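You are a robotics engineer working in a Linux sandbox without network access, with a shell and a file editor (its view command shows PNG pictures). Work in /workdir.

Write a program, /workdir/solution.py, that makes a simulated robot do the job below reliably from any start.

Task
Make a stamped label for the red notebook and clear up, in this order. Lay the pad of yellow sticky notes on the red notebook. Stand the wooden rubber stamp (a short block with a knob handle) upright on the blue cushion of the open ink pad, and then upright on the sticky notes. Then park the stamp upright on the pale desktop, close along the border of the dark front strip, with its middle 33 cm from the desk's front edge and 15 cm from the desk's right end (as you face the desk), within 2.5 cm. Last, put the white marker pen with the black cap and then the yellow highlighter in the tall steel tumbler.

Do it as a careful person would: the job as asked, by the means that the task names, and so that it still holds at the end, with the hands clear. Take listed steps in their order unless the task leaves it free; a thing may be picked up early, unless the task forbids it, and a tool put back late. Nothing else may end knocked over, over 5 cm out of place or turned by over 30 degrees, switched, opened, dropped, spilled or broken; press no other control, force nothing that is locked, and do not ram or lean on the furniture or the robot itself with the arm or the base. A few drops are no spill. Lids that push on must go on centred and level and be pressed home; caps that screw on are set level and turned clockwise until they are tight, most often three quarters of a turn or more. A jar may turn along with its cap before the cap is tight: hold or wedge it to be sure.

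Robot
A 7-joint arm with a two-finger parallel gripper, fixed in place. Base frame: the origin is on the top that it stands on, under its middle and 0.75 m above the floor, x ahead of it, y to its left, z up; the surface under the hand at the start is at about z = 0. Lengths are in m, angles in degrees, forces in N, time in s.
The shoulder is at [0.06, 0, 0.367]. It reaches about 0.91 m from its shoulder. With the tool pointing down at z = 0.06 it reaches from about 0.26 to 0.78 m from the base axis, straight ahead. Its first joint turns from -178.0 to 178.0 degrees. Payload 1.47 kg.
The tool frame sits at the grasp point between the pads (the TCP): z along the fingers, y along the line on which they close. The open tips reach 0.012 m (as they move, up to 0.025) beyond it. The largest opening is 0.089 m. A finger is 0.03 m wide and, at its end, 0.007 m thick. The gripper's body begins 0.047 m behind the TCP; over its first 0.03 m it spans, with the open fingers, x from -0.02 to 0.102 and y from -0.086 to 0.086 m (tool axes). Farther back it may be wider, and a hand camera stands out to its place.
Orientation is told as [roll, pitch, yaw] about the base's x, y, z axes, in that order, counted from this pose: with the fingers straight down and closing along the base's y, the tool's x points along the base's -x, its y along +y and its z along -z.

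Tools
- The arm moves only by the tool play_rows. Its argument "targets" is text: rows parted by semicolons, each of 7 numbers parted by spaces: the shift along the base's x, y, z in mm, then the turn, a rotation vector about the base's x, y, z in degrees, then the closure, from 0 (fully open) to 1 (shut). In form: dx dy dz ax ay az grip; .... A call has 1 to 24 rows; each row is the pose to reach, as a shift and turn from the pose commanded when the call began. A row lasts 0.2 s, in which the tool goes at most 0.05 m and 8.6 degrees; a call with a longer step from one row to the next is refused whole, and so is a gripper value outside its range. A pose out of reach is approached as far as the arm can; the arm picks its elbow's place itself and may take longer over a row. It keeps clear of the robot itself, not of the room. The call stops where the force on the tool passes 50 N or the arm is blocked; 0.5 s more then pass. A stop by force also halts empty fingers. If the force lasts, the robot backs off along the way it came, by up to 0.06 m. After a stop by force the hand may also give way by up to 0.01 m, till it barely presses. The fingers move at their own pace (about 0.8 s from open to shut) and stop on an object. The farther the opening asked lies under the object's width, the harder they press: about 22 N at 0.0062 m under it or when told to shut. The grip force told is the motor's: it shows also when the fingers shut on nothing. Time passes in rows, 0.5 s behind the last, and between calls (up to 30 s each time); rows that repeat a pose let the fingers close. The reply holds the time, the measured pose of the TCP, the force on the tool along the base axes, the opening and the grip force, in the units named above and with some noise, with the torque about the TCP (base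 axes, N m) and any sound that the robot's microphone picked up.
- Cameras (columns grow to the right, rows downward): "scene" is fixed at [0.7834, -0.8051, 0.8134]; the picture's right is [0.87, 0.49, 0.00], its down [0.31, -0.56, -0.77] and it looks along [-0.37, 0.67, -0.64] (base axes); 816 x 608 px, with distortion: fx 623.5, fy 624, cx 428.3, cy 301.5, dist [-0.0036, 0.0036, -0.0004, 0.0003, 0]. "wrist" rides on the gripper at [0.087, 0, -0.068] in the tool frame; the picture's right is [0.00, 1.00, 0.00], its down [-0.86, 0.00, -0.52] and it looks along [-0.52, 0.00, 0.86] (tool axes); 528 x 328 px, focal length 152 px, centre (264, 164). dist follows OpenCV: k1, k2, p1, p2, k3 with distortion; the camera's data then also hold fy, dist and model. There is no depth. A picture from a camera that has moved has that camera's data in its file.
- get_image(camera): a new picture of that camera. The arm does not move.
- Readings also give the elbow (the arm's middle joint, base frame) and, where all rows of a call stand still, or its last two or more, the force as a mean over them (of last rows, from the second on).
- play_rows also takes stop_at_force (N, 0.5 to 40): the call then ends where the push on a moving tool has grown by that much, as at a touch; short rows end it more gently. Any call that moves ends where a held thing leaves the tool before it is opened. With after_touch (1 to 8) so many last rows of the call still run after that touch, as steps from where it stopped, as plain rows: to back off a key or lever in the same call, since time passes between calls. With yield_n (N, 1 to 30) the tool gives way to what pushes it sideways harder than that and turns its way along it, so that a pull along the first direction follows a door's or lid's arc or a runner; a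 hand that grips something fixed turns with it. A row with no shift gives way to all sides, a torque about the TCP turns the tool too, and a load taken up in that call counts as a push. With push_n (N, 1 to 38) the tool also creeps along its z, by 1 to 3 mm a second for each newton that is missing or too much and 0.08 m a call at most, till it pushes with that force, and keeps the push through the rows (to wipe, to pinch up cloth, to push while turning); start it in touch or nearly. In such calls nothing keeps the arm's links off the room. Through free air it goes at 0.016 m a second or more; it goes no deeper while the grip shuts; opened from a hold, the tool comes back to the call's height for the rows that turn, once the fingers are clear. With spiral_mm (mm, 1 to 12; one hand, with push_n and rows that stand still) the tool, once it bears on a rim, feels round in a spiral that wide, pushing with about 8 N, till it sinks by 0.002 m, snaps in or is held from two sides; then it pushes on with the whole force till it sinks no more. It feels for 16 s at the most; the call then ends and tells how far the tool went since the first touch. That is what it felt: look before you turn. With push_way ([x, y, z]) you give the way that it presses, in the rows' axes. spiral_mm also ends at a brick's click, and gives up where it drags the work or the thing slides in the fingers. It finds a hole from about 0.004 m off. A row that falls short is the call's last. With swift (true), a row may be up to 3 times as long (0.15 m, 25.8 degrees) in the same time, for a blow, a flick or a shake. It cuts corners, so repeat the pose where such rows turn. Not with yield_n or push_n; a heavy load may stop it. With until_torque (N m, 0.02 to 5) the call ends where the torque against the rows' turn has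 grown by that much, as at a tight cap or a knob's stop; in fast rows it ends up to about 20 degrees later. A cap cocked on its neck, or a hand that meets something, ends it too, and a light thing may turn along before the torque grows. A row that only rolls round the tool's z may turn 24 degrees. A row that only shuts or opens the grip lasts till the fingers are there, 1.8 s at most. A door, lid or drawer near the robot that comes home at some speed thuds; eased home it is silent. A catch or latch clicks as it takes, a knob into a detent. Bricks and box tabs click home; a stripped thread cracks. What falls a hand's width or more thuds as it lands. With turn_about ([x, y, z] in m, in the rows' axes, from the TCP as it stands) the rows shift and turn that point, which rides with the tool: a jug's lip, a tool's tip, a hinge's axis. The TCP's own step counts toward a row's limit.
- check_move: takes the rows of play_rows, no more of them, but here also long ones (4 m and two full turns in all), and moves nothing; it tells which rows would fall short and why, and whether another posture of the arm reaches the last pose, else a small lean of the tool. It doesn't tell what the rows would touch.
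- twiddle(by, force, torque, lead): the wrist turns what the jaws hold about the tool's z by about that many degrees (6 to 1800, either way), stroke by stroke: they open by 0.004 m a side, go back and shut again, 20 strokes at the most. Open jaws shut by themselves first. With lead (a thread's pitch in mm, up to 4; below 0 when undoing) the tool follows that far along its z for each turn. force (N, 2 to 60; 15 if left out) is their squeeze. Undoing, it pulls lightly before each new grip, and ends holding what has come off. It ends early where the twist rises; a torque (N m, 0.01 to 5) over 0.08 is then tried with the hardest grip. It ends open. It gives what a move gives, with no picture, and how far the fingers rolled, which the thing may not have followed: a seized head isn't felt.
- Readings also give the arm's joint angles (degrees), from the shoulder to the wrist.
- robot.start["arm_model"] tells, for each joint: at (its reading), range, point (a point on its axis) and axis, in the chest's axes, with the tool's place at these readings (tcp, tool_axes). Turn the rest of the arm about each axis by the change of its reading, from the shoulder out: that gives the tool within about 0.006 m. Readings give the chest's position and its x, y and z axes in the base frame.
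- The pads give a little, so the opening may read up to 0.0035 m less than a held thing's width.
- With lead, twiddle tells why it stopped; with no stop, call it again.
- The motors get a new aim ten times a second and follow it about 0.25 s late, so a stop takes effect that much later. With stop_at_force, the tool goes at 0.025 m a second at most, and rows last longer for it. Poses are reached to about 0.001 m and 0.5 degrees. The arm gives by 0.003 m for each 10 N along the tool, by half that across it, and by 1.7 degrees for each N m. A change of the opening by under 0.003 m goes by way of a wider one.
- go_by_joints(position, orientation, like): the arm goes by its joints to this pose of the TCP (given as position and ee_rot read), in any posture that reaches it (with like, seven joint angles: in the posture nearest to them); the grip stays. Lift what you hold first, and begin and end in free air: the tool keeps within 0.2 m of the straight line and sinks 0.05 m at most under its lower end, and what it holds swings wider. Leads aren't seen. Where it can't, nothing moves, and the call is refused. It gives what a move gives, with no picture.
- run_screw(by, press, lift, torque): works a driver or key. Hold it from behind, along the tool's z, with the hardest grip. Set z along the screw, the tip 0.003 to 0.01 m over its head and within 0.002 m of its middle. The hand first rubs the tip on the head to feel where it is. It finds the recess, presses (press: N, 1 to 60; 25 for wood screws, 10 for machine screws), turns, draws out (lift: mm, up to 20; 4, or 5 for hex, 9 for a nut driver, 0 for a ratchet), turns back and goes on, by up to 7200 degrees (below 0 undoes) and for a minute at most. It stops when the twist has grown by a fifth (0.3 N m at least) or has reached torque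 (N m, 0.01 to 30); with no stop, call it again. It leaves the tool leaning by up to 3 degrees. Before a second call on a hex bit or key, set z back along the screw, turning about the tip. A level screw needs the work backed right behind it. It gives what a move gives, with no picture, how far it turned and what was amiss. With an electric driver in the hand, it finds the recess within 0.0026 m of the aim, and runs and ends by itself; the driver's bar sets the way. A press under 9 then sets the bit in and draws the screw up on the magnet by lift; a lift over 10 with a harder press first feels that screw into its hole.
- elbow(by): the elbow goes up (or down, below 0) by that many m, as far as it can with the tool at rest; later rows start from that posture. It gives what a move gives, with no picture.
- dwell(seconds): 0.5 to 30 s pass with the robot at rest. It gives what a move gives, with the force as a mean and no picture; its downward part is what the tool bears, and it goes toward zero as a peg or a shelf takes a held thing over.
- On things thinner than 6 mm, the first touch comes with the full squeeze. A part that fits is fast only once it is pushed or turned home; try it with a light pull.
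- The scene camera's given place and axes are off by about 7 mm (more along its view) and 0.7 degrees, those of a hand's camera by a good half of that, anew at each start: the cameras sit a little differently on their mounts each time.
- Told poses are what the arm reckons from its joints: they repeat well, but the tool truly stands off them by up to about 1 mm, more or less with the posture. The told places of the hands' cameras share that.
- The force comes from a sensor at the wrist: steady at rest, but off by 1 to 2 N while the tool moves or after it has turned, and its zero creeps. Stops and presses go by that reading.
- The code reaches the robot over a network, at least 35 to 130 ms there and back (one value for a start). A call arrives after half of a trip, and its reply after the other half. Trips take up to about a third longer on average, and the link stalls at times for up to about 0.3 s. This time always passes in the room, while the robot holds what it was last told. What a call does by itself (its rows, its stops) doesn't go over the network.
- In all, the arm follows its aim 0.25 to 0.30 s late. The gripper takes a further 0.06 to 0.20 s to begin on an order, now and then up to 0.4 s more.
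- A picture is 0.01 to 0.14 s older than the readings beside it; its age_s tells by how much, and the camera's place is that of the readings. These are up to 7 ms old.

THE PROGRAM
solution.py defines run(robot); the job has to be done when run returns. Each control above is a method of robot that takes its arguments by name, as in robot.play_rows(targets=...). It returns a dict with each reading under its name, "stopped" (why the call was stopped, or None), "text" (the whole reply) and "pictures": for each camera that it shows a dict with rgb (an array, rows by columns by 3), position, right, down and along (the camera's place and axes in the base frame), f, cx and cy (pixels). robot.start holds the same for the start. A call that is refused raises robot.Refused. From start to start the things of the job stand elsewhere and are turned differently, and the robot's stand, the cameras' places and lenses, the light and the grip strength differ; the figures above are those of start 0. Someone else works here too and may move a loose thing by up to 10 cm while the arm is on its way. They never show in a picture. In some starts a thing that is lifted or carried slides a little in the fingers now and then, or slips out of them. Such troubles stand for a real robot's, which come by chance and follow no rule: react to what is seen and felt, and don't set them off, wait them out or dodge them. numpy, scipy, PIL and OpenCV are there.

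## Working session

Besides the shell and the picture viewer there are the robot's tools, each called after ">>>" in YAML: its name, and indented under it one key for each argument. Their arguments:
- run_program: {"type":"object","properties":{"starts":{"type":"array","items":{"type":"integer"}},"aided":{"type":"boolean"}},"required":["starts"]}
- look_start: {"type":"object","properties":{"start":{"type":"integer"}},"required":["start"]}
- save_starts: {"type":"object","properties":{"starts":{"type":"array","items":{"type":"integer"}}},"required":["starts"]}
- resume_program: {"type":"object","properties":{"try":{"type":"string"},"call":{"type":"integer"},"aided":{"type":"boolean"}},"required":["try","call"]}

Start 0 reads:
time_s: 0.0
position: [0.2984, 0.1166, 0.4693]
ee_rot: [0.0, -0.1, 0.1]
force: [0.0, 0.0, 0.0]
wrist_torque: [0.0, 0.0, 0.0]
finger_gap: 0.0888
grasp_force: 0.1
joint angles: [59.3, -44.2, -19.6, 127.4, -13.6, 94.9, -136.4]
elbow: [-0.0109, -0.1539, 0.611]
chest position: [-0.0, -0.0, 0.3671]
chest axes: [[1.0, 0.0, 0.0], [0.0, 1.0, 0.0], [0.0, 0.0, 1.0]]
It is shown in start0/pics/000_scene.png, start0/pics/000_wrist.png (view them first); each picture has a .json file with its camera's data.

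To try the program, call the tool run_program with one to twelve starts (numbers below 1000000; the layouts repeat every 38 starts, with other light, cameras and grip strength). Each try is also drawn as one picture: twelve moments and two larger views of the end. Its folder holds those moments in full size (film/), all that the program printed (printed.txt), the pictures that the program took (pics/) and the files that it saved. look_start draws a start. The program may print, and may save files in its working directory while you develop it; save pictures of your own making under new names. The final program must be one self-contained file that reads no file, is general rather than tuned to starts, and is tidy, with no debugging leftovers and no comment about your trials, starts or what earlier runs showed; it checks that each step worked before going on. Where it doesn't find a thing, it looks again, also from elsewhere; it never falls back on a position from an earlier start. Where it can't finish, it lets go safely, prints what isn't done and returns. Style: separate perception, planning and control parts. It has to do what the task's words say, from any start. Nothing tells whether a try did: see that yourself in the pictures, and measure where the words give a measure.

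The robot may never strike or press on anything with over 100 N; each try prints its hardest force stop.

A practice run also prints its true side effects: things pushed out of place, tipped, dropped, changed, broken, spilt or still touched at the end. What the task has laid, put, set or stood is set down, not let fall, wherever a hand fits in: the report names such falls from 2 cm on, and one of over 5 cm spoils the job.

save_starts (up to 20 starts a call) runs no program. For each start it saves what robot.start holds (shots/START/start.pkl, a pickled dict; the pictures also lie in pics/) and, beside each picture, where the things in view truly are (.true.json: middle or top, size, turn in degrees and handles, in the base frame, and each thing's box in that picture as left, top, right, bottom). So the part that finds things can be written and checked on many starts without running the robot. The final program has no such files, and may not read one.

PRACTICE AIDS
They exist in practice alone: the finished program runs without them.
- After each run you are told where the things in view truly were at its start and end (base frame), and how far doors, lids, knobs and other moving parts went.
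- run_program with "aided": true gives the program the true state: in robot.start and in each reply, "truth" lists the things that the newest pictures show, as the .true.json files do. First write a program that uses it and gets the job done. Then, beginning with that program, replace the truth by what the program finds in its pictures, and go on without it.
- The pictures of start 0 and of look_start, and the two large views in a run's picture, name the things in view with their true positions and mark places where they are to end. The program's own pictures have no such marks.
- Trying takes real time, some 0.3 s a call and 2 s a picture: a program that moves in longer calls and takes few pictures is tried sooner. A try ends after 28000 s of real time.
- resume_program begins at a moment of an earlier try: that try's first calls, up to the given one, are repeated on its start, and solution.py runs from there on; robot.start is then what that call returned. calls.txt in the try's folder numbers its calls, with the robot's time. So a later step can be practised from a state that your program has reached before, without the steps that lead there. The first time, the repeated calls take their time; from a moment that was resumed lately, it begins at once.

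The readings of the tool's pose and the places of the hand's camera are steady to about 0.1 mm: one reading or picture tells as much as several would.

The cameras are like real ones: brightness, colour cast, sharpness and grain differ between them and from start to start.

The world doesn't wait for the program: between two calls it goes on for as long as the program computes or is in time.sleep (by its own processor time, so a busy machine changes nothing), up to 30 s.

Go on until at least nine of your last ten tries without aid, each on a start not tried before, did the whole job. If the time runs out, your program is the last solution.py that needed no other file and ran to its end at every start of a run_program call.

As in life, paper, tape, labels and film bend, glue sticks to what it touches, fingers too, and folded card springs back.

```bash
cd /workdir; ls -laR . | head -50; cat start0/pics/*.json; nproc; free -g; python3 -c "import cv2, scipy, numpy; print(cv2.__version__, scipy.__version__, numpy.__version__)"; python3 --version; pip list 2>/dev/null
```

```text
.:
total 16
drwxr-xr-x  4 agent agent 4096 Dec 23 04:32 .
drwxr-xr-x 22 root  root  4096 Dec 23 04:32 ..
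drwxr-xr-x  2 agent agent 4096 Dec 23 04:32 pics
drwxr-xr-x  3 agent agent 4096 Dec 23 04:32 start0

./pics:
total 8
drwxr-xr-x 2 agent agent 4096 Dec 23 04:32 .
drwxr-xr-x 4 agent agent 4096 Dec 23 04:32 ..

./start0:
total 12
drwxr-xr-x 3 agent agent 4096 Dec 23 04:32 .
drwxr-xr-x 4 agent agent 4096 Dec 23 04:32 ..
drwxr-xr-x 2 agent agent 4096 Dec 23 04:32 pics

./start0/pics:
total 856
drwxr-xr-x 2 agent agent   4096 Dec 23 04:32 .
drwxr-xr-x 3 agent agent   4096 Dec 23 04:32 ..
-rw-r--r-- 1 agent agent    277 Jan  1  1970 000_scene.json
-rw-r--r-- 1 agent agent 625452 Jan  1  1970 000_scene.png
-rw-r--r-- 1 agent agent    197 Jan  1  1970 000_wrist.json
-rw-r--r-- 1 agent agent 231036 Jan  1  1970 000_wrist.png
{"position": [0.7834, -0.8051, 0.8134], "right": [0.8743, 0.4854, 0.0], "down": [0.3103, -0.5588, -0.7691], "along": [-0.3734, 0.6724, -0.6391], "f": 623.5, "cx": 428.3, "cy": 301.5, "fy": 624.0, "dist": [-0.0036, 0.0036, -0.0004, 0.0003, 0], "model": "radial", "age_s": 0.106}{"position": [0.2111, 0.1171, 0.5377], "right": [-0.0017, 1.0, -0.0021], "down": [0.8552, 0.0025, 0.5182], "along": [0.5182, -0.0008, -0.8552], "f": 152.2, "cx": 264.0, "cy": 164.0, "age_s": 0.029}2
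               total        used        free      shared  buff/cache   available
Mem:               3           0           3           0           0           3
Swap:              0           0           0
4.12.0 1.16.1 2.3.5
Python 3.13.15
```

View /workdir/start0/pics/000_scene.png

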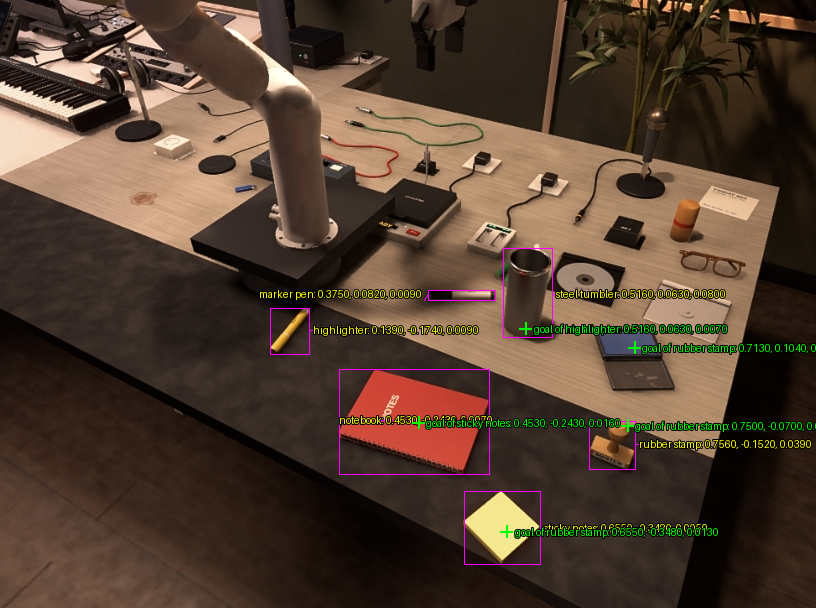

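View /workdir/start0/pics/000_wrist.png

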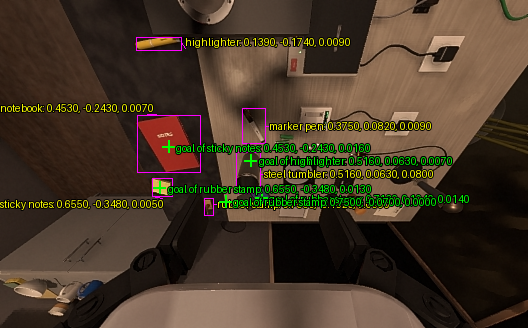

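>>> save_starts:
  starts: [0,1,2,3,4,5,6,7,8,9,10,11,12,13,14,15,16,17,18,19]

```text
shots/0: start.pkl, pics/000_scene.true.json, pics/000_wrist.true.json
shots/1: start.pkl, pics/000_scene.true.json, pics/000_wrist.true.json
shots/2: start.pkl, pics/000_scene.true.json, pics/000_wrist.true.json
shots/3: start.pkl, pics/000_scene.true.json, pics/000_wrist.true.json
shots/4: start.pkl, pics/000_scene.true.json, pics/000_wrist.true.json
shots/5: start.pkl, pics/000_scene.true.json, pics/000_wrist.true.json
shots/6: start.pkl, pics/000_scene.true.json, pics/000_wrist.true.json
shots/7: start.pkl, pics/000_scene.true.json, pics/000_wrist.true.json
shots/8: start.pkl, pics/000_scene.true.json, pics/000_wrist.true.json
shots/9: start.pkl, pics/000_scene.true.json, pics/000_wrist.true.json
shots/10: start.pkl, pics/000_scene.true.json, pics/000_wrist.true.json
shots/11: start.pkl, pics/000_scene.true.json, pics/000_wrist.true.json
shots/12: start.pkl, pics/000_scene.true.json, pics/000_wrist.true.json
shots/13: start.pkl, pics/000_scene.true.json, pics/000_wrist.true.json
shots/14: start.pkl, pics/000_scene.true.json, pics/000_wrist.true.json
shots/15: start.pkl, pics/000_scene.true.json, pics/000_wrist.true.json
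shots/16: start.pkl, pics/000_scene.true.json, pics/000_wrist.true.json
shots/17: start.pkl, pics/000_scene.true.json, pics/000_wrist.true.json
shots/18: start.pkl, pics/000_scene.true.json, pics/000_wrist.true.json
shots/19: start.pkl, pics/000_scene.true.json, pics/000_wrist.true.json
```

>>> look_start:
  start: 1

```text
time_s: 0.0
position: [0.4235, 0.2748, 0.4754]
ee_rot: [0.0, 0.0, 0.0]
force: [0.0, 0.0, 0.0]
wrist_torque: [0.0, 0.0, 0.0]
finger_gap: 0.0889
grasp_force: 0.1
joint angles: [30.5, -3.7, 6.3, 96.7, 0.4, 87.0, -143.3]
elbow: [0.0858, 0.022, 0.6631]
chest position: [-0.0, -0.0, 0.3671]
chest axes: [[1.0, 0.0, 0.0], [0.0, 1.0, 0.0], [0.0, 0.0, 1.0]]
pictures: runs/002_start1/pics/000_scene.png, runs/002_start1/pics/000_wrist.png
```

>>> save_starts:
  starts: [20,21,22,23,24,25,26,27,28,29,30,31,32,33,34,35,36,37,38,39]

```text
shots/20: start.pkl, pics/000_scene.true.json, pics/000_wrist.true.json
shots/21: start.pkl, pics/000_scene.true.json, pics/000_wrist.true.json
shots/22: start.pkl, pics/000_scene.true.json, pics/000_wrist.true.json
shots/23: start.pkl, pics/000_scene.true.json, pics/000_wrist.true.json
shots/24: start.pkl, pics/000_scene.true.json, pics/000_wrist.true.json
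shots/25: start.pkl, pics/000_scene.true.json, pics/000_wrist.true.json
shots/26: start.pkl, pics/000_scene.true.json, pics/000_wrist.true.json
shots/27: start.pkl, pics/000_scene.true.json, pics/000_wrist.true.json
shots/28: start.pkl, pics/000_scene.true.json, pics/000_wrist.true.json
shots/29: start.pkl, pics/000_scene.true.json, pics/000_wrist.true.json
shots/30: start.pkl, pics/000_scene.true.json, pics/000_wrist.true.json
shots/31: start.pkl, pics/000_scene.true.json, pics/000_wrist.true.json
shots/32: start.pkl, pics/000_scene.true.json, pics/000_wrist.true.json
shots/33: start.pkl, pics/000_scene.true.json, pics/000_wrist.true.json
shots/34: start.pkl, pics/000_scene.true.json, pics/000_wrist.true.json
shots/35: start.pkl, pics/000_scene.true.json, pics/000_wrist.true.json
shots/36: start.pkl, pics/000_scene.true.json, pics/000_wrist.true.json
shots/37: start.pkl, pics/000_scene.true.json, pics/000_wrist.true.json
shots/38: start.pkl, pics/000_scene.true.json, pics/000_wrist.true.json
shots/39: start.pkl, pics/000_scene.true.json, pics/000_wrist.true.json
```

```bash
cd /workdir; ls shots/0 shots/0/pics; cat shots/0/pics/*.true.json; python3 -c "
import pickle
d=pickle.load(open('shots/0/start.pkl','rb'))
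for k,v in d.items():
    if k=='pictures':
        for c,p in v.items():
            print(c,{a:(b if a!='rgb' else b.shape) for a,b in p.items()})
    else: print(k,repr(v))
"
```

```text
shots/0:
pics
start.pkl

shots/0/pics:
000_scene.json
000_scene.png
000_scene.true.json
000_wrist.json
000_wrist.png
000_wrist.true.json
{"time_s": 0.0, "things": [{"name": "sticky notes", "centre": [0.655, -0.348, 0.005], "size": [0.076, 0.076, 0.01], "yaw": 160.0, "tilt": 0, "foot_top_z": [0.0, 0.01], "box": [464, 491, 540, 564]}, {"name": "notebook", "centre": [0.453, -0.243, 0.007], "size": [0.155, 0.21, 0.013], "yaw": 99.0, "tilt": 0, "foot_top_z": [0.0, 0.013], "box": [339, 369, 489, 474]}, {"name": "rubber stamp", "centre": [0.756, -0.152, 0.039], "size": [0.062, 0.03, 0.078], "yaw": 0.0, "tilt": 0, "foot_top_z": [0.0, 0.078], "box": [589, 421, 635, 469]}, {"name": "ink pad", "top": [0.713, 0.104, 0.014], "size": [0.096, 0.058], "yaw": -150.0}, {"name": "marker pen", "centre": [0.375, 0.082, 0.009], "size": [0.135, 0.02, 0.018], "yaw": -151.0, "tilt": 0, "foot_top_z": [0.0, 0.018], "box": [428, 290, 495, 300]}, {"name": "steel tumbler", "centre": [0.516, 0.063, 0.08], "size": [0.074, 0.072, 0.16], "yaw": 106.0, "tilt": 0, "foot_top_z": [0.0, 0.16], "box": [503, 248, 552, 337]}, {"name": "highlighter", "centre": [0.139, -0.174, 0.009], "size": [0.122, 0.017, 0.017], "yaw": -82.0, "tilt": 0, "foot_top_z": [0.0, 0.017], "box": [270, 308, 309, 354]}]}{"time_s": 0.0, "things": [{"name": "sticky notes", "centre": [0.655, -0.348, 0.005], "size": [0.076, 0.076, 0.01], "yaw": 160.0, "tilt": 0, "foot_top_z": [0.0, 0.01], "box": [152, 178, 172, 196]}, {"name": "notebook", "centre": [0.453, -0.243, 0.007], "size": [0.155, 0.21, 0.013], "yaw": 99.0, "tilt": 0, "foot_top_z": [0.0, 0.013], "box":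 [137, 115, 200, 172]}, {"name": "rubber stamp", "centre": [0.756, -0.152, 0.039], "size": [0.062, 0.03, 0.078], "yaw": 0.0, "tilt": 0, "foot_top_z": [0.0, 0.078], "box": [204, 198, 213, 215]}, {"name": "ink pad", "top": [0.713, 0.104, 0.014], "size": [0.096, 0.058], "yaw": -150.0}, {"name": "marker pen", "centre": [0.375, 0.082, 0.009], "size": [0.135, 0.02, 0.018], "yaw": -151.0, "tilt": 0, "foot_top_z": [0.0, 0.018], "box": [242, 108, 265, 143]}, {"name": "steel tumbler", "centre": [0.516, 0.063, 0.08], "size": [0.074, 0.072, 0.16], "yaw": 106.0, "tilt": 0, "foot_top_z": [0.0, 0.16], "box": [236, 152, 260, 193]}, {"name": "highlighter", "centre": [0.139, -0.174, 0.009], "size": [0.122, 0.017, 0.017], "yaw": -82.0, "tilt": 0, "foot_top_z": [0.0, 0.017], "box": [136, 37, 181, 50]}]}stopped None
text 'time_s: 0.0\nposition: [0.2984, 0.1166, 0.4693]\nee_rot: [0.0, -0.1, 0.1]\nforce: [0.0, 0.0, 0.0]\nwrist_torque: [0.0, 0.0, 0.0]\nfinger_gap: 0.0888\ngrasp_force: 0.1\njoint angles: [59.3, -44.2, -19.6, 127.4, -13.6, 94.9, -136.4]\nelbow: [-0.0109, -0.1539, 0.611]\nchest position: [-0.0, -0.0, 0.3671]\nchest axes: [[1.0, 0.0, 0.0], [0.0, 1.0, 0.0], [0.0, 0.0, 1.0]]'
time_s 0.0
position [0.2984, 0.1166, 0.4693]
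ee_rot [0.0, -0.1, 0.1]
force [0.0, 0.0, 0.0]
wrist_torque [0.0, 0.0, 0.0]
finger_gap 0.0888
grasp_force 0.1
joint angles [59.3, -44.2, -19.6, 127.4, -13.6, 94.9, -136.4]
elbow [-0.0109, -0.1539, 0.611]
chest position [-0.0, -0.0, 0.3671]
chest axes [[1.0, 0.0, 0.0], [0.0, 1.0, 0.0], [0.0, 0.0, 1.0]]
scene {'position': array([ 0.7834, -0.8051,  0.8134]), 'right': array([0.8743, 0.4854, 0.    ]), 'down': array([ 0.3103, -0.5588, -0.7691]), 'along': array([-0.3734,  0.6724, -0.6391]), 'f': 623.5, 'cx': 428.3, 'cy': 301.5, 'fy': 624.0, 'dist': array([-0.0036,  0.0036, -0.0004,  0.0003,  0.    ]), 'model': 'radial', 'age_s': 0.106, 'rgb': (608, 816, 3)}
wrist {'position': array([0.2111, 0.1171, 0.5377]), 'right': array([-0.0017,  1.    , -0.0021]), 'down': array([0.8552, 0.0025, 0.5182]), 'along': array([ 5.182e-01, -8.000e-04, -8.552e-01]), 'f': 152.2, 'cx': 264.0, 'cy': 164.0, 'age_s': 0.029, 'rgb': (328, 528, 3)}
arm_model {'at': [59.25, -44.23, -19.57, 127.41, -13.63, 94.93, -136.37], 'range': [[-175.0, 175.0], [-116.0, 118.0], [-175.0, 175.0], [-3.0, 181.0], [-175.0, 175.0], [-95.0, 178.0], [-175.0, 175.0]], 'point': [[0.06, 0.0, 0.0], [0.06, 0.0, 0.0], [-0.0445, -0.1756, 0.21], [-0.0113, -0.1542, 0.2445], [0.243, 0.0642, 0.3492], [0.243, 0.0642, 0.3492], [0.2981, 0.1167, 0.2523]], 'axis': [[0.0, 0.0, 1.0], [-0.8594, 0.5113, 0.0], [-0.3566, -0.5995, 0.7166], [-0.687, 0.688, 0.2337], [0.7195, 0.689, 0.0866], [-0.6916, 0.7223, -0.0012], [0.0013, -0.0004, -1.0]], 'slides': [False, False, False, False, False, False, False], 'tcp': [0.2983, 0.1166, 0.1025], 'tool_axes': [[-1.0, -0.0021, -0.0013], [-0.0021, 1.0, -0.0004], [0.0013, -0.0004, -1.0]]}
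```

View /workdir/runs/002_start1/pics/000_scene.png

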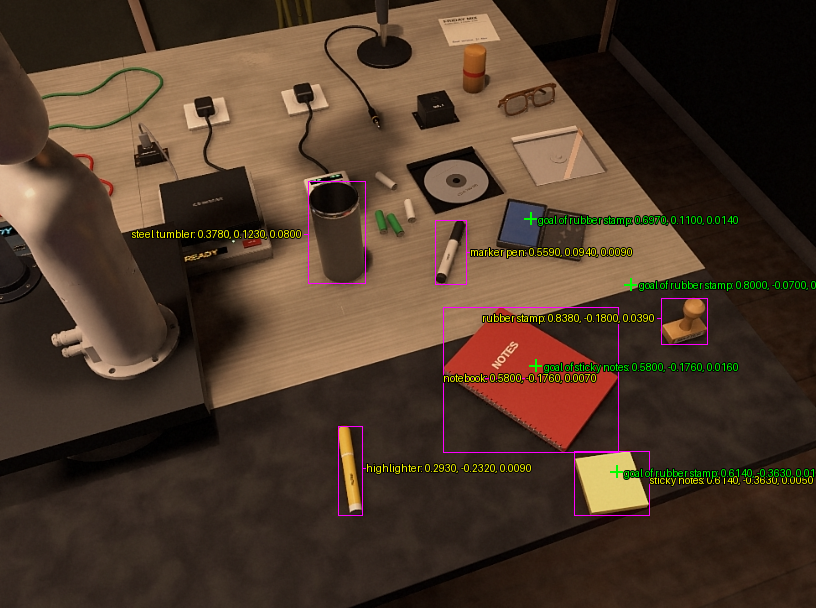

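```bash
cd /workdir; mkdir -p dev; cat > dev/tab.py <<'E'
import pickle,json,numpy as np
for s in range(40):
    d=pickle.load(open(f'shots/{s}/start.pkl','rb'))
    T={}
    for c in ('scene','wrist'):
        for t in json.load(open(f'shots/{s}/pics/000_{c}.true.json'))['things']:
            T.setdefault(t['name'],t).setdefault('seen',[]).append(c[0])
    p=d['pictures']['scene']
    print(s,'tcp',d['position'],d['ee_rot'],'cam',p['position'],p['rgb'].shape,p['f'],d['pictures']['wrist']['f'], p.get('model'),p.get('dist'))
    print('    ',' | '.join(f"{n[:6]} {(t.get('centre') or t.get('top'))} {t['yaw']:.0f} {''.join(t['seen'])}" for n,t in sorted(T.items())))
E
python3 dev/tab.py
python3 - <<'E'
import cv2,numpy as np
for k in range(0,40,6):
    ims=[cv2.imread(f'/workdir/shots/{s}/pics/000_scene.png') if s<40 else np.zeros((608,816,3),np.uint8) for s in range(k,k+6)]
    ims=[cv2.resize(i,(816,608)) for i in ims]
    for i,m in enumerate(ims): cv2.putText(m,str(k+i),(10,30),0,1,(0,255,0),2)
    cv2.imwrite(f'/workdir/dev/m{k}.jpg',cv2.resize(np.vstack([np.hstack(ims[:3]),np.hstack(ims[3:])]),None,fx=.8,fy=.8,interpolation=cv2.INTER_AREA))
E
```

```text
0 tcp [0.2984, 0.1166, 0.4693] [0.0, -0.1, 0.1] cam [ 0.7834 -0.8051  0.8134] (608, 816, 3) 623.5 152.2 radial [-0.0036  0.0036 -0.0004  0.0003  0.    ]
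     highli [0.139, -0.174, 0.009] -82 sw | ink pa [0.713, 0.104, 0.014] -150 sw | marker [0.375, 0.082, 0.009] -151 sw | notebo [0.453, -0.243, 0.007] 99 sw | rubber [0.756, -0.152, 0.039] 0 sw | steel  [0.516, 0.063, 0.08] 106 sw | sticky [0.655, -0.348, 0.005] 160 sw
1 tcp [0.4235, 0.2748, 0.4754] [0.0, 0.0, 0.0] cam [ 0.2506 -0.658   0.8783] (608, 816, 3) 691.9 152.2 radial [-0.0036  0.0036 -0.0004  0.0003  0.    ]
     highli [0.293, -0.232, 0.009] 83 sw | ink pa [0.697, 0.11, 0.014] -123 sw | marker [0.559, 0.094, 0.009] 55 sw | notebo [0.58, -0.176, 0.007] 32 sw | rubber [0.838, -0.18, 0.039] 0 sw | steel  [0.378, 0.123, 0.08] 113 sw | sticky [0.614, -0.363, 0.005] 169 sw
2 tcp [0.4484, -0.1142, 0.4059] [0.0, 0.0, 0.1] cam [ 0.5149 -0.6771  0.9887] (608, 816, 3) 611.7 152.2 radial [-0.0036  0.0036 -0.0004  0.0003  0.    ]
     highli [0.159, -0.222, 0.009] 71 sw | ink pa [0.649, 0.071, 0.014] -109 sw | marker [0.378, 0.079, 0.009] 113 sw | notebo [0.486, -0.223, 0.007] -63 sw | rubber [0.844, -0.247, 0.039] 0 sw | steel  [0.524, -0.026, 0.08] 124 sw | sticky [0.871, -0.123, 0.005] 9 sw
3 tcp [0.3791, -0.3126, 0.4468] [0.0, 0.0, -0.1] cam [0.7071 0.5606 0.8548] (608, 816, 3) 628.4 152.2 radial [-0.0036  0.0036 -0.0004  0.0003  0.    ]
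     desk r [0.1, 0.02, 0.0] 0 sw | highli [0.233, -0.301, 0.009] 132 sw | ink pa [0.693, 0.027, 0.014] -3 sw | marker [0.273, 0.06, 0.009] 151 sw | notebo [0.556, -0.139, 0.007] -115 sw | rubber [0.752, -0.175, 0.039] 0 sw | steel  [0.506, 0.037, 0.08] -104 sw | sticky [0.888, -0.133, 0.005] -98 sw
4 tcp [0.3462, 0.2334, 0.411] [0.0, -0.2, 0.1] cam [1.0121 0.3994 0.8596] (608, 816, 3) 569.0 152.2 radial [-0.0036  0.0036 -0.0004  0.0003  0.    ]Traceback (most recent call last):
  File "/workdir/dev/tab.py", line 10, in <module>
    print('    ',' | '.join(f"{n[:6]} {(t.get('centre') or t.get('top'))} {t['yaw']:.0f} {''.join(t['seen'])}" for n,t in sorted(T.items())))
                 ~~~~~~~~~~^^^^^^^^^^^^^^^^^^^^^^^^^^^^^^^^^^^^^^^^^^^^^^^^^^^^^^^^^^^^^^^^^^^^^^^^^^^^^^^^^^^^^^^^^^^^^^^^^^^^^^^^^^^^^^^^^
  File "/workdir/dev/tab.py", line 10, in <genexpr>
    print('    ',' | '.join(f"{n[:6]} {(t.get('centre') or t.get('top'))} {t['yaw']:.0f} {''.join(t['seen'])}" for n,t in sorted(T.items())))
                                                                           ~^^^^^^^
KeyError: 'yaw'
```

```bash
cd /workdir; sed -i "s/{t\['yaw'\]:.0f}/{t.get('yaw',0):.0f}/" dev/tab.py; sed -i "s/,p.get('model'),p.get('dist'))/)/; s/, p.get('model'),p.get('dist'))/)/" dev/tab.py; python3 dev/tab.py; cat shots/3/pics/000_scene.true.json; cat shots/4/pics/000_scene.true.json
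```

```text
0 tcp [0.2984, 0.1166, 0.4693] [0.0, -0.1, 0.1] cam [ 0.7834 -0.8051  0.8134] (608, 816, 3) 623.5 152.2
     highli [0.139, -0.174, 0.009] -82 sw | ink pa [0.713, 0.104, 0.014] -150 sw | marker [0.375, 0.082, 0.009] -151 sw | notebo [0.453, -0.243, 0.007] 99 sw | rubber [0.756, -0.152, 0.039] 0 sw | steel  [0.516, 0.063, 0.08] 106 sw | sticky [0.655, -0.348, 0.005] 160 sw
1 tcp [0.4235, 0.2748, 0.4754] [0.0, 0.0, 0.0] cam [ 0.2506 -0.658   0.8783] (608, 816, 3) 691.9 152.2
     highli [0.293, -0.232, 0.009] 83 sw | ink pa [0.697, 0.11, 0.014] -123 sw | marker [0.559, 0.094, 0.009] 55 sw | notebo [0.58, -0.176, 0.007] 32 sw | rubber [0.838, -0.18, 0.039] 0 sw | steel  [0.378, 0.123, 0.08] 113 sw | sticky [0.614, -0.363, 0.005] 169 sw
2 tcp [0.4484, -0.1142, 0.4059] [0.0, 0.0, 0.1] cam [ 0.5149 -0.6771  0.9887] (608, 816, 3) 611.7 152.2
     highli [0.159, -0.222, 0.009] 71 sw | ink pa [0.649, 0.071, 0.014] -109 sw | marker [0.378, 0.079, 0.009] 113 sw | notebo [0.486, -0.223, 0.007] -63 sw | rubber [0.844, -0.247, 0.039] 0 sw | steel  [0.524, -0.026, 0.08] 124 sw | sticky [0.871, -0.123, 0.005] 9 sw
3 tcp [0.3791, -0.3126, 0.4468] [0.0, 0.0, -0.1] cam [0.7071 0.5606 0.8548] (608, 816, 3) 628.4 152.2
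     desk r [0.1, 0.02, 0.0] 0 sw | highli [0.233, -0.301, 0.009] 132 sw | ink pa [0.693, 0.027, 0.014] -3 sw | marker [0.273, 0.06, 0.009] 151 sw | notebo [0.556, -0.139, 0.007] -115 sw | rubber [0.752, -0.175, 0.039] 0 sw | steel  [0.506, 0.037, 0.08] -104 sw | sticky [0.888, -0.133, 0.005] -98 sw
4 tcp [0.3462, 0.2334, 0.411] [0.0, -0.2, 0.1] cam [1.0121 0.3994 0.8596] (608, 816, 3) 569.0 152.2
     batter [0.45, 0.289, 0.012] 0 sw | desk r [0.15, 0.02, 0.0] 0 sw | disc w [0.294, 0.2, 0.032] 0 sw | disc w [0.24, 0.286, 0.022] 0 sw | disc w [0.24, 0.293, 0.048] 0 sw | highli [0.201, -0.196, 0.009] 89 sw | ink pa [0.853, 0.09, 0.014] -114 sw | left c [0.432, 0.306, 0.02] 0 sw | marker [0.313, 0.088, 0.009] -140 sw | notebo [0.536, -0.168, 0.007] -135 sw | rechar [0.517, 0.199, 0.007] -6 ssww | right  [0.468, 0.306, 0.02] 0 sw | rubber [0.688, -0.333, 0.039] 0 sw | steel  [0.618, 0.112, 0.08] -120 sw | sticky [0.73, -0.114, 0.005] 157 sw
5 tcp [0.3467, 0.1477, 0.3833] [0.0, -0.1, 0.0] cam [ 1.1333 -0.037   0.8978] (608, 816, 3) 575.4 152.2
     batter [0.45, 0.289, 0.012] 0 sw | desk r [0.15, 0.02, 0.0] 0 sw | disc w [0.294, 0.2, 0.032] 0 sw | disc w [0.24, 0.286, 0.022] 0 sw | disc w [0.24, 0.293, 0.048] 0 sw | highli [0.325, -0.083, 0.009] -10 sw | ink pa [0.873, 0.07, 0.014] 82 sw | left c [0.432, 0.306, 0.02] 0 sw | marker [0.442, -0.014, 0.009] 179 sw | notebo [0.571, -0.221, 0.007] -162 sw | rechar [0.517, 0.199, 0.007] -6 ssww | right  [0.468, 0.306, 0.02] 0 sw | rubber [0.776, -0.262, 0.039] 0 sw | steel  [0.577, 0.017, 0.08] 97 sw | sticky [0.742, -0.35, 0.005] -91 sw
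6 tcp [0.4499, -0.1225, 0.4715] [0.0, 0.0, 0.0] cam [0.0931 0.4292 0.9969] (608, 816, 3) 819.4 152.2
     highli [0.278, -0.16, 0.009] 96 sw | ink pa [0.609, 0.074, 0.014] -164 sw | marker [0.231, -0.015, 0.009] 64 sw | notebo [0.642, -0.182, 0.007] 174 sw | rubber [0.783, -0.077, 0.039] 0 sw | steel  [0.337, 0.128, 0.08] 37 sw | sticky [0.84, -0.233, 0.005] -35 sw
7 tcp [0.3763, -0.1097, 0.4356] [0.0, -0.1, -0.1] cam [ 0.0494 -0.6459  0.8812] (608, 816, 3) 834.0 152.2
     highli [0.32, -0.203, 0.009] -121 sw | ink pa [0.789, 0.107, 0.014] 114 sw | marker [0.433, 0.017, 0.009] -27 sw | notebo [0.45, -0.2, 0.007] 0 sw | rubber [0.75, -0.078, 0.039] 0 sw | steel  [0.248, 0.098, 0.08] -46 sw | sticky [0.754, -0.308, 0.005] -128 sw
8 tcp [0.4169, 0.0089, 0.4768] [-0.1, -0.1, 0.0] cam [0.7586 0.5158 0.7576] (608, 816, 3) 757.2 152.2
     desk r [0.1, 0.02, 0.0] 0 sw | highli [0.304, 0.091, 0.009] 157 sw | ink pa [0.623, 0.02, 0.014] -84 sw | marker [0.342, -0.015, 0.009] -140 sw | notebo [0.562, -0.339, 0.007] 89 sw | rubber [0.655, -0.09, 0.039] 0 sw | steel  [0.496, 0.079, 0.08] 106 sw | sticky [0.599, -0.182, 0.005] 0 sw
9 tcp [0.3772, -0.0923, 0.4791] [0.0, 0.0, 0.0] cam [ 0.667  -0.7897  0.928 ] (608, 816, 3) 648.3 152.2
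     desk r [0.2, 0.02, 0.0] 0 sw | highli [0.588, -0.161, 0.009] -41 sw | ink pa [0.769, 0.009, 0.014] 109 sw | marker [0.254, -0.047, 0.009] 35 sw | notebo [0.622, -0.32, 0.007] -82 sw | rubber [0.957, -0.023, 0.039] 0 sw | steel  [0.443, 0.112, 0.08] 32 sw | sticky [0.82, -0.206, 0.005] -128 sw
10 tcp [0.318, -0.0377, 0.4777] [0.0, 0.0, 0.0] cam [ 1.1463 -0.5603  0.698 ] (608, 816, 3) 551.2 152.2
     desk r [0.1, 0.02, 0.0] 0 sw | highli [0.428, -0.009, 0.009] -3 sw | ink pa [0.689, 0.094, 0.014] -135 sw | marker [0.205, -0.085, 0.009] 173 sw | notebo [0.476, -0.148, 0.007] -74 sw | rubber [0.871, -0.23, 0.039] 0 sw | steel  [0.452, 0.098, 0.08] 97 sw | sticky [0.805, -0.359, 0.005] -90 sw
11 tcp [0.4116, -0.1293, 0.3947] [0.0, 0.0, 0.0] cam [ 0.0938 -0.6519  0.93  ] (608, 816, 3) 623.7 152.2
     highli [0.233, -0.047, 0.009] -40 sw | ink pa [0.727, 0.06, 0.014] 21 sw | marker [0.484, -0.074, 0.009] -35 sw | notebo [0.418, -0.323, 0.007] 79 sw | rubber [0.616, -0.021, 0.039] 0 sw | steel  [0.233, 0.078, 0.08] -92 sw | sticky [0.821, -0.36, 0.005] -127 sw
12 tcp [0.2993, -0.3486, 0.4459] [-0.1, 0.0, 0.0] cam [ 0.8688 -0.6656  0.718 ] (608, 816, 3) 726.6 152.2
     highli [0.091, -0.21, 0.009] -152 sw | ink pa [0.64, 0.076, 0.014] 169 sw | marker [0.262, 0.003, 0.009] -8 sw | notebo [0.458, -0.158, 0.007] -178 sw | rubber [0.7, -0.126, 0.039] 0 sw | steel  [0.321, 0.138, 0.08] 140 sw | sticky [0.602, -0.358, 0.005] 177 sw
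13 tcp [0.3264, -0.2233, 0.4465] [0.1, 0.0, 0.0] cam [ 0.8613 -0.6461  0.8638] (608, 816, 3) 717.9 152.2
     desk r [0.1, 0.02, 0.0] 0 sw | highli [0.227, -0.057, 0.009] -58 sw | ink pa [0.814, 0.04, 0.014] 46 sw | marker [0.25, 0.114, 0.009] 165 sw | notebo [0.501, -0.139, 0.007] -52 sw | rubber [0.689, -0.168, 0.039] 0 sw | steel  [0.546, 0.077, 0.08] -42 sw | sticky [0.856, -0.221, 0.005] -175 sw
14 tcp [0.3853, 0.0713, 0.3762] [0.0, 0.0, 0.0] cam [ 0.1374 -0.8523  0.7239] (608, 816, 3) 725.4 152.2
     batter [0.4, 0.289, 0.012] 0 sw | disc w [0.244, 0.2, 0.032] 0 sw | disc w [0.19, 0.293, 0.048] 0 sw | highli [0.25, -0.361, 0.009] 175 sw | ink pa [0.621, -0.045, 0.014] -85 sw | left c [0.382, 0.306, 0.02] 0 sw | marker [0.222, 0.099, 0.009] -4 sw | notebo [0.486, -0.261, 0.007] 133 sw | rechar [0.467, 0.199, 0.007] -6 ssswww | right  [0.418, 0.306, 0.02] 0 sw | rubber [0.843, -0.119, 0.039] 0 sw | steel  [0.637, 0.127, 0.08] -35 sw | sticky [0.772, -0.213, 0.005] 65 sw
15 tcp [0.3265, -0.1645, 0.4529] [0.0, 0.1, 0.0] cam [ 0.9798 -0.6198  0.8394] (608, 816, 3) 700.1 152.2
     desk r [0.1, 0.02, 0.0] 0 sw | highli [0.247, -0.228, 0.009] -79 sw | ink pa [0.8, 0.035, 0.014] 89 sw | marker [0.396, 0.113, 0.009] -177 sw | notebo [0.571, -0.195, 0.007] -171 sw | rubber [0.836, -0.26, 0.039] 0 sw | steel  [0.505, -0.013, 0.08] 115 sw | sticky [0.889, -0.098, 0.005] -21 sw
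16 tcp [0.3997, 0.2584, 0.3814] [0.0, 0.0, 0.0] cam [1.0682 0.1892 0.8759] (608, 816, 3) 562.7 152.2
     batter [0.4, 0.289, 0.012] 0 sw | desk r [0.1, 0.02, 0.0] 0 sw | disc w [0.244, 0.2, 0.032] 0 sw | disc w [0.19, 0.293, 0.048] 0 sw | highli [0.215, 0.074, 0.009] -119 sw | ink pa [0.836, 0.08, 0.014] 107 sw | marker [0.391, 0.048, 0.009] -81 sw | notebo [0.484, -0.155, 0.007] 74 sw | rechar [0.467, 0.199, 0.007] -6 sssswwww | right  [0.418, 0.306, 0.02] 0 sw | rubber [0.842, -0.096, 0.039] 0 sw | steel  [0.593, 0.073, 0.08] -48 sw | sticky [0.822, -0.29, 0.005] -37 sw
17 tcp [0.4213, -0.1336, 0.4802] [0.0, 0.0, 0.0] cam [ 0.8303 -0.7181  0.9178] (608, 816, 3) 755.7 152.2
     desk r [0.1, 0.02, 0.0] 0 sw | highli [0.169, -0.156, 0.009] 150 sw | ink pa [0.64, 0.002, 0.014] -29 sw | marker [0.339, -0.006, 0.009] 46 sw | notebo [0.458, -0.24, 0.007] 169 sw | rubber [0.798, -0.009, 0.039] 0 sw | steel  [0.457, 0.064, 0.08] -25 sw | sticky [0.865, -0.235, 0.005] 97 sw
18 tcp [0.4327, 0.0856, 0.4632] [0.0, 0.1, 0.0] cam [0.0659 0.5543 0.7787] (608, 816, 3) 834.0 152.2
     highli [0.409, -0.159, 0.009] -49 sw | ink pa [0.61, 0.061, 0.014] -37 sw | marker [0.238, -0.036, 0.009] 65 sw | notebo [0.342, -0.339, 0.007] -86 sw | rubber [0.516, -0.172, 0.039] 0 sw | steel  [0.34, 0.117, 0.08] 86 sw | sticky [0.855, -0.275, 0.005] -66 sw
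19 tcp [0.3521, -0.1189, 0.4648] [-0.1, 0.0, 0.2] cam [0.1146 0.6461 0.7514] (608, 816, 3) 672.0 152.2
     desk r [0.2, 0.02, 0.0] 0 sw | highli [0.224, -0.008, 0.009] 23 sw | ink pa [0.81, 0.102, 0.014] -95 sw | marker [0.424, 0.113, 0.009] -116 sw | notebo [0.58, -0.285, 0.007] -57 sw | rubber [0.67, 0.06, 0.039] 0 sw | steel  [0.361, -0.056, 0.08] -174 sw | sticky [0.791, -0.31, 0.005] 10 sw
20 tcp [0.4211, -0.1113, 0.4359] [0.1, 0.0, 0.1] cam [ 0.5758 -0.5893  0.9608] (608, 816, 3) 669.1 152.2
     highli [0.281, -0.285, 0.009] -73 sw | ink pa [0.662, 0.048, 0.014] 19 sw | marker [0.383, 0.123, 0.009] 119 sw | notebo [0.433, -0.191, 0.007] -177 sw | rubber [0.669, -0.051, 0.039] 0 sw | steel  [0.503, 0.05, 0.08] -119 sw | sticky [0.816, -0.144, 0.005] -108 sw
21 tcp [0.2161, -0.2847, 0.3756] [0.1, -0.1, -0.1] cam [ 0.4736 -0.8668  0.7153] (608, 816, 3) 667.3 152.2
     highli [0.23, -0.179, 0.009] 4 sw | ink pa [0.63, 0.088, 0.014] -71 sw | marker [0.253, 0.068, 0.009] 113 sw | notebo [0.424, -0.242, 0.007] 168 sw | rubber [0.643, -0.184, 0.039] 0 sw | steel  [0.471, 0.026, 0.08] -100 sw | sticky [0.827, -0.091, 0.005] 174 sw
22 tcp [-0.0218, -0.4594, 0.3748] [-0.1, 0.1, 0.0] cam [ 0.3176 -1.098   0.8639] (608, 816, 3) 563.5 152.2
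     highli [-0.168, -0.331, 0.009] -83 sw | ink pa [0.476, -0.413, 0.014] -109 sw | marker [0.124, -0.081, 0.009] 48 sw | notebo [0.156, -0.392, 0.007] -13 sw | rubber [0.359, -0.288, 0.039] -45 sw | steel  [0.24, -0.17, 0.08] -42 sw | sticky [0.309, -0.752, 0.005] 24 sw
23 tcp [0.2972, -0.2348, 0.4711] [0.1, 0.1, 0.1] cam [ 1.1467 -0.0436  0.8551] (608, 816, 3) 581.2 152.2
     desk r [0.1, 0.02, 0.0] 0 sw | highli [0.239, -0.01, 0.009] 126 sw | ink pa [0.736, 0.109, 0.014] -121 sw | marker [0.532, -0.008, 0.009] -103 sw | notebo [0.335, -0.194, 0.007] -86 sw | rubber [0.622, -0.347, 0.039] 0 sw | steel  [0.309, 0.12, 0.08] 93 sw | sticky [0.776, -0.353, 0.005] 158 sw
24 tcp [0.2546, -0.3312, 0.4423] [0.0, -0.1, 0.1] cam [ 0.7989 -0.8201  0.8495] (608, 816, 3) 682.3 152.2
     desk r [0.1, 0.02, 0.0] 0 sw | highli [0.126, -0.282, 0.009] 6 sw | ink pa [0.7, 0.053, 0.014] 7 sw | marker [0.352, -0.018, 0.009] 161 sw | notebo [0.487, -0.297, 0.007] -164 sw | rubber [0.719, -0.16, 0.039] 0 sw | steel  [0.287, 0.093, 0.08] 162 sw | sticky [0.872, -0.21, 0.005] -56 sw
25 tcp [0.4223, -0.1988, 0.3877] [0.0, 0.0, -0.1] cam [ 1.1055 -0.288   0.719 ] (608, 816, 3) 722.6 152.2
     desk r [0.1, 0.02, 0.0] 0 sw | highli [0.263, 0.063, 0.009] 75 sw | ink pa [0.591, 0.06, 0.014] -74 sw | marker [0.367, -0.039, 0.009] -3 sw | notebo [0.463, -0.218, 0.007] 163 sw | rubber [0.664, -0.12, 0.039] 0 sw | steel  [0.35, 0.074, 0.08] -105 sw | sticky [0.668, -0.287, 0.005] 66 sw
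26 tcp [0.3907, 0.032, 0.4094] [0.0, 0.0, -0.1] cam [ 0.6471 -0.689   0.9297] (608, 816, 3) 663.8 152.2
     desk r [0.1, 0.02, 0.0] 0 sw | disc w [0.244, 0.2, 0.032] 0 sw | highli [0.286, -0.26, 0.009] 8 sw | ink pa [0.632, 0.04, 0.014] 29 sw | marker [0.216, -0.081, 0.009] 25 sw | notebo [0.485, -0.121, 0.007] 94 sw | rechar [0.488, 0.184, 0.007] 5 ssww | rubber [0.825, -0.076, 0.039] 0 sw | steel  [0.308, 0.066, 0.08] -117 sw | sticky [0.798, -0.339, 0.005] 167 sw
27 tcp [0.3343, 0.2063, 0.4559] [-0.1, 0.0, 0.0] cam [ 0.7377 -0.7589  0.8642] (608, 816, 3) 608.0 152.2
     desk r [0.1, 0.02, 0.0] 0 sw | disc w [0.244, 0.2, 0.032] 0 sw | disc w [0.19, 0.293, 0.048] 0 sw | highli [0.491, -0.077, 0.009] 150 sw | ink pa [0.825, 0.042, 0.014] 81 sw | marker [0.182, 0.042, 0.009] 139 sw | notebo [0.533, -0.301, 0.007] 134 sw | rubber [0.629, 0.007, 0.039] 0 sw | steel  [0.394, 0.039, 0.08] -80 sw | sticky [0.783, -0.298, 0.005] -32 sw
28 tcp [0.3856, -0.07, 0.4055] [0.1, 0.0, -0.2] cam [-0.1851  0.7925  0.7076] (608, 816, 3) 834.0 152.2
     highli [0.346, -0.074, 0.009] 132 sw | ink pa [0.442, 0.491, 0.014] 113 sw | marker [0.261, 0.354, 0.009] -141 sw | notebo [0.511, 0.138, 0.007] -122 sw | rubber [0.743, 0.324, 0.039] 45 sw | steel  [0.315, 0.223, 0.08] 171 sw | sticky [0.767, 0.44, 0.005] 4 sw
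29 tcp [0.3467, 0.1481, 0.3875] [-0.1, 0.0, 0.0] cam [0.9118 0.4652 0.739 ] (608, 816, 3) 711.7 152.2
     batter [0.4, 0.289, 0.012] 0 sw | desk r [0.1, 0.02, 0.0] 0 sw | disc w [0.244, 0.2, 0.032] 0 sw | disc w [0.19, 0.293, 0.048] 0 sw | highli [0.349, -0.373, 0.009] -18 sw | ink pa [0.657, 0.082, 0.014] -174 sw | left c [0.382, 0.306, 0.02] 0 sw | marker [0.244, -0.087, 0.009] 98 sw | notebo [0.47, -0.091, 0.007] -94 sw | rechar [0.467, 0.199, 0.007] -6 ssswww | right  [0.418, 0.306, 0.02] 0 sw | rubber [0.891, -0.158, 0.039] 0 sw | steel  [0.365, 0.104, 0.08] 150 sw | sticky [0.741, -0.318, 0.005] 91 sw
30 tcp [0.3738, 0.1163, 0.3731] [0.0, 0.0, 0.0] cam [ 0.9136 -0.6472  0.7345] (608, 816, 3) 670.2 152.2
     batter [0.35, 0.289, 0.012] 0 sw | disc w [0.194, 0.2, 0.032] 0 sw | disc w [0.14, 0.293, 0.048] 0 sw | highli [0.327, -0.329, 0.009] 137 sw | ink pa [0.697, 0.111, 0.014] 170 sw | left c [0.332, 0.306, 0.02] 0 sw | marker [0.316, 0.086, 0.009] -128 sw | notebo [0.512, -0.157, 0.007] 24 sw | rechar [0.417, 0.199, 0.007] -6 sssswwww | right  [0.368, 0.306, 0.02] 0 sw | rubber [0.673, -0.07, 0.039] 0 sw | steel  [0.496, 0.05, 0.08] -173 sw | sticky [0.775, -0.236, 0.005] 23 sw
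31 tcp [0.3394, -0.1897, 0.4786] [0.0, 0.0, 0.0] cam [0.6045 0.4657 0.9166] (608, 816, 3) 717.4 152.2
     desk r [0.15, 0.02, 0.0] 0 sw | highli [0.253, -0.281, 0.009] -126 sw | ink pa [0.682, 0.054, 0.014] 169 sw | marker [0.395, -0.071, 0.009] -91 sw | notebo [0.408, -0.306, 0.007] 179 sw | rubber [0.799, 0.06, 0.039] 0 sw | steel  [0.504, 0.018, 0.08] -27 sw | sticky [0.575, -0.214, 0.005] 170 sw
32 tcp [0.3661, 0.1647, 0.4611] [0.0, 0.0, 0.0] cam [ 1.0579 -0.1135  0.8811] (608, 816, 3) 579.0 152.2
     highli [0.336, -0.35, 0.009] 100 sw | ink pa [0.643, 0.109, 0.014] 134 sw | marker [0.219, 0.036, 0.009] -30 sw | notebo [0.474, -0.189, 0.007] -2 sw | rubber [0.648, -0.281, 0.039] 0 sw | steel  [0.453, 0.093, 0.08] 152 sw | sticky [0.779, -0.204, 0.005] 105 sw
33 tcp [0.3047, -0.3961, 0.4451] [0.0, 0.0, 0.0] cam [1.0848 0.0249 0.9243] (608, 816, 3) 580.9 152.2
     desk r [0.1, 0.02, 0.0] 0 sw | highli [0.26, 0.099, 0.009] 79 sw | ink pa [0.756, 0.055, 0.014] -57 sw | marker [0.327, -0.044, 0.009] -58 sw | notebo [0.506, -0.277, 0.007] -153 sw | rubber [0.635, -0.118, 0.039] 0 sw | steel  [0.515, -0.057, 0.08] -10 sw | sticky [0.839, -0.277, 0.005] 23 sw
34 tcp [0.2046, -0.3196, 0.4015] [0.0, 0.0, 0.0] cam [-0.6391 -0.8389  1.0339] (608, 816, 3) 834.0 152.2
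     desk r [0.12, -0.092, 0.0] -45 sw | highli [0.22, -0.146, 0.009] 62 sw | ink pa [0.592, -0.486, 0.014] 26 sw | marker [0.357, -0.237, 0.009] 165 sw | notebo [0.19, -0.565, 0.007] -108 sw | rubber [0.481, -0.525, 0.039] -45 sw | steel  [0.323, -0.391, 0.08] -123 sw | sticky [0.492, -0.69, 0.005] 62 sw
35 tcp [0.3698, 0.1278, 0.3938] [0.0, 0.0, 0.0] cam [-0.0888 -0.5868  0.8465] (608, 816, 3) 656.0 152.2
     batter [0.4, 0.289, 0.012] 0 sw | disc w [0.244, 0.2, 0.032] 0 sw | disc w [0.19, 0.293, 0.048] 0 sw | highli [0.245, -0.188, 0.009] -107 sw | ink pa [0.712, 0.038, 0.014] -36 sw | left c [0.382, 0.306, 0.02] 0 sw | marker [0.22, 0.015, 0.009] -118 sw | notebo [0.478, -0.155, 0.007] -13 sw | rechar [0.467, 0.199, 0.007] -6 sssswwww | right  [0.418, 0.306, 0.02] 0 sw | rubber [0.499, -0.001, 0.039] 0 sw | steel  [0.366, 0.116, 0.08] 88 sw | sticky [0.758, -0.342, 0.005] -65 sw
36 tcp [0.2286, 0.3215, 0.3907] [-0.1, -0.1, -0.2] cam [ 0.9457 -0.3051  0.7744] (608, 816, 3) 747.5 152.2
     batter [0.079, 0.487, 0.012] 45 sw | disc w [0.031, 0.314, 0.032] 0 sw | highli [0.159, 0.166, 0.009] 59 sw | ink pa [0.479, 0.568, 0.014] 98 sw | left c [0.054, 0.486, 0.02] 0 sw | marker [0.359, 0.343, 0.009] -13 sw | notebo [0.497, 0.125, 0.007] -3 sw | rechar [0.189, 0.471, 0.007] 39 ssswww | right  [0.079, 0.512, 0.02] 0 sw | rubber [0.715, 0.275, 0.039] 45 sw | steel  [0.274, 0.162, 0.08] -132 sw | sticky [0.786, 0.426, 0.005] 115 sw
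37 tcp [0.3658, 0.1395, 0.4036] [0.0, 0.0, 0.0] cam [ 0.6515 -0.7578  0.8741] (608, 816, 3) 639.8 152.2
     batter [0.3, 0.289, 0.012] 0 sw | black  [0.53, 0.26, 0.009] 0 sw | disc w [0.144, 0.2, 0.032] 0 sw | highli [0.183, -0.019, 0.009] -96 sw | ink pa [0.635, 0.114, 0.014] 101 sw | left c [0.282, 0.306, 0.02] 0 sw | marker [0.379, -0.068, 0.009] 179 sw | notebo [0.372, -0.288, 0.007] 139 sw | rechar [0.388, 0.184, 0.007] 5 sssswwww | right  [0.318, 0.306, 0.02] 0 sw | rubber [0.608, -0.193, 0.039] 0 sw | steel  [0.558, -0.05, 0.08] -20 sw | sticky [0.799, -0.343, 0.005] -113 sw
38 tcp [0.3044, 0.1019, 0.4777] [0.0, 0.0, -0.1] cam [ 0.7692 -0.6542  0.9705] (608, 816, 3) 615.1 152.2
     highli [0.139, -0.174, 0.009] -82 sw | ink pa [0.713, 0.104, 0.014] -150 sw | marker [0.375, 0.082, 0.009] -151 sw | notebo [0.453, -0.243, 0.007] 99 sw | rubber [0.756, -0.152, 0.039] 0 sw | steel  [0.516, 0.063, 0.08] 106 sw | sticky [0.655, -0.348, 0.005] 160 sw
39 tcp [0.3632, -0.167, 0.4808] [-0.1, -0.1, 0.0] cam [ 0.8316 -0.7757  0.7446] (608, 816, 3) 685.1 152.2
     desk r [0.1, 0.02, 0.0] 0 sw | highli [0.293, -0.232, 0.009] 83 sw | ink pa [0.697, 0.11, 0.014] -123 sw | marker [0.559, 0.094, 0.009] 55 sw | notebo [0.58, -0.176, 0.007] 32 sw | rubber [0.838, -0.18, 0.039] 0 sw | steel  [0.378, 0.123, 0.08] 113 sw | sticky [0.614, -0.363, 0.005] 169 sw
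{"time_s": 0.0, "things": [{"name": "sticky notes", "centre": [0.888, -0.133, 0.005], "size": [0.076, 0.076, 0.01], "yaw": -98.0, "tilt": 0, "foot_top_z": [0.0, 0.01], "box": [128, 421, 184, 473]}, {"name": "notebook", "centre": [0.556, -0.139, 0.007], "size": [0.155, 0.21, 0.013], "yaw": -115.0, "tilt": 0, "foot_top_z": [0.0, 0.013], "box": [288, 347, 421, 424]}, {"name": "rubber stamp", "centre": [0.752, -0.175, 0.039], "size": [0.062, 0.03, 0.078], "yaw": 0.0, "tilt": 0, "foot_top_z": [0.0, 0.078], "box": [218, 369, 259, 413]}, {"name": "ink pad", "top": [0.693, 0.027, 0.014], "size": [0.096, 0.058], "yaw": -3.0}, {"name": "desk right wing", "top": [0.1, 0.02, 0.0], "size": [1.44, 0.22], "yaw": 0.0}, {"name": "marker pen", "centre": [0.273, 0.06, 0.009], "size": [0.135, 0.02, 0.018], "yaw": 151.0, "tilt": 0, "foot_top_z": [0.0, 0.018], "box": [516, 412, 601, 432]}, {"name": "steel tumbler", "centre": [0.506, 0.037, 0.08], "size": [0.074, 0.072, 0.16], "yaw": -104.0, "tilt": 0, "foot_top_z": [0.0, 0.16], "box": [393, 375, 448, 478]}, {"name": "highlighter", "centre": [0.233, -0.301, 0.009], "size": [0.122, 0.017, 0.017], "yaw": 132.0, "tilt": 0, "foot_top_z": [0.0, 0.017], "box": [457, 270, 516, 295]}]}{"time_s": 0.0, "things": [{"name": "sticky notes", "centre": [0.73, -0.114, 0.005], "size": [0.076, 0.076, 0.01], "yaw": 157.0, "tilt": 0, "foot_top_z": [0.0, 0.01], "box": [285, 343, 339, 394]}, {"name": "notebook", "centre": [0.536, -0.168, 0.007], "size": [0.155, 0.21, 0.013], "yaw": -135.0, "tilt": 0, "foot_top_z": [0.0, 0.013], "box": [311, 258, 420, 325]}, {"name": "rubber stamp", "centre": [0.688, -0.333, 0.039], "size": [0.062, 0.03, 0.078], "yaw": 0.0, "tilt": 0, "foot_top_z": [0.0, 0.078], "box": [235, 267, 269, 307]}, {"name": "ink pad", "top": [0.853, 0.09,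 0.014], "size": [0.096, 0.058], "yaw": -114.0}, {"name": "desk right wing", "top": [0.15, 0.02, 0.0], "size": [1.44, 0.22], "yaw": 0.0}, {"name": "marker pen", "centre": [0.313, 0.088, 0.009], "size": [0.135, 0.02, 0.018], "yaw": -140.0, "tilt": 0, "foot_top_z": [0.0, 0.018], "box": [526, 260, 542, 317]}, {"name": "steel tumbler", "centre": [0.618, 0.112, 0.08], "size": [0.074, 0.072, 0.16], "yaw": -120.0, "tilt": 0, "foot_top_z": [0.0, 0.16], "box": [427, 327, 476, 416]}, {"name": "highlighter", "centre": [0.201, -0.196, 0.009], "size": [0.122, 0.017, 0.017], "yaw": 89.0, "tilt": 0, "foot_top_z": [0.0, 0.017], "box": [435, 186, 480, 214]}, {"name": "disc writer lid", "centre": [0.24, 0.293, 0.048], "handles": [[0.24, 0.22, 0.05]], "moves": "turns", "axis": [-1.0, 0.0, 0.0], "pivot": [0.24, 0.376, 0.036], "now": -0.0, "shut_open": [0.0, 100.0], "box": [599, 265, 709, 359]}, {"name": "disc write button", "centre": [0.294, 0.2, 0.032], "moves": "slides", "axis": [0.0, 0.0, -1.0], "now": -0.0, "shut_open": [0.0, 0.002], "box": [583, 296, 598, 310]}, {"name": "left charger spring contact", "centre": [0.432, 0.306, 0.02], "moves": "slides", "axis": [0.0, 1.0, 0.0], "now": -0.0, "shut_open": [0.0, 0.004], "box": [599, 381, 606, 387]}, {"name": "disc writer", "centre": [0.24, 0.286, 0.022], "size": [0.166, 0.205, 0.044], "yaw": 0.0, "tilt": 0, "foot_top_z": [0.0, 0.044], "box": [573, 261, 713, 373]}, {"name": "right charger spring contact", "centre": [0.468, 0.306, 0.02], "moves": "slides", "axis": [0.0, 1.0, 0.0], "now": -0.0, "shut_open": [0.0, 0.004], "box": [589, 395, 595, 401]}, {"name": "battery charger", "centre": [0.45, 0.289, 0.012], "size": [0.08, 0.102, 0.024], "yaw": 0.0, "tilt": 0, "foot_top_z": [0.0, 0.025], "box": [551, 356, 625, 422]}, {"name": "rechargeable cell",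 "centre": [0.517, 0.199, 0.007], "size": [0.014, 0.05, 0.014], "yaw": -6.0, "tilt": 15, "foot_top_z": [-0.002, 0.015], "box": [510, 375, 537, 399]}, {"name": "rechargeable cell", "centre": [0.538, 0.184, 0.007], "size": [0.014, 0.05, 0.014], "yaw": 5.0, "tilt": 15, "foot_top_z": [-0.002, 0.015], "box": [495, 380, 524, 401]}]}
```

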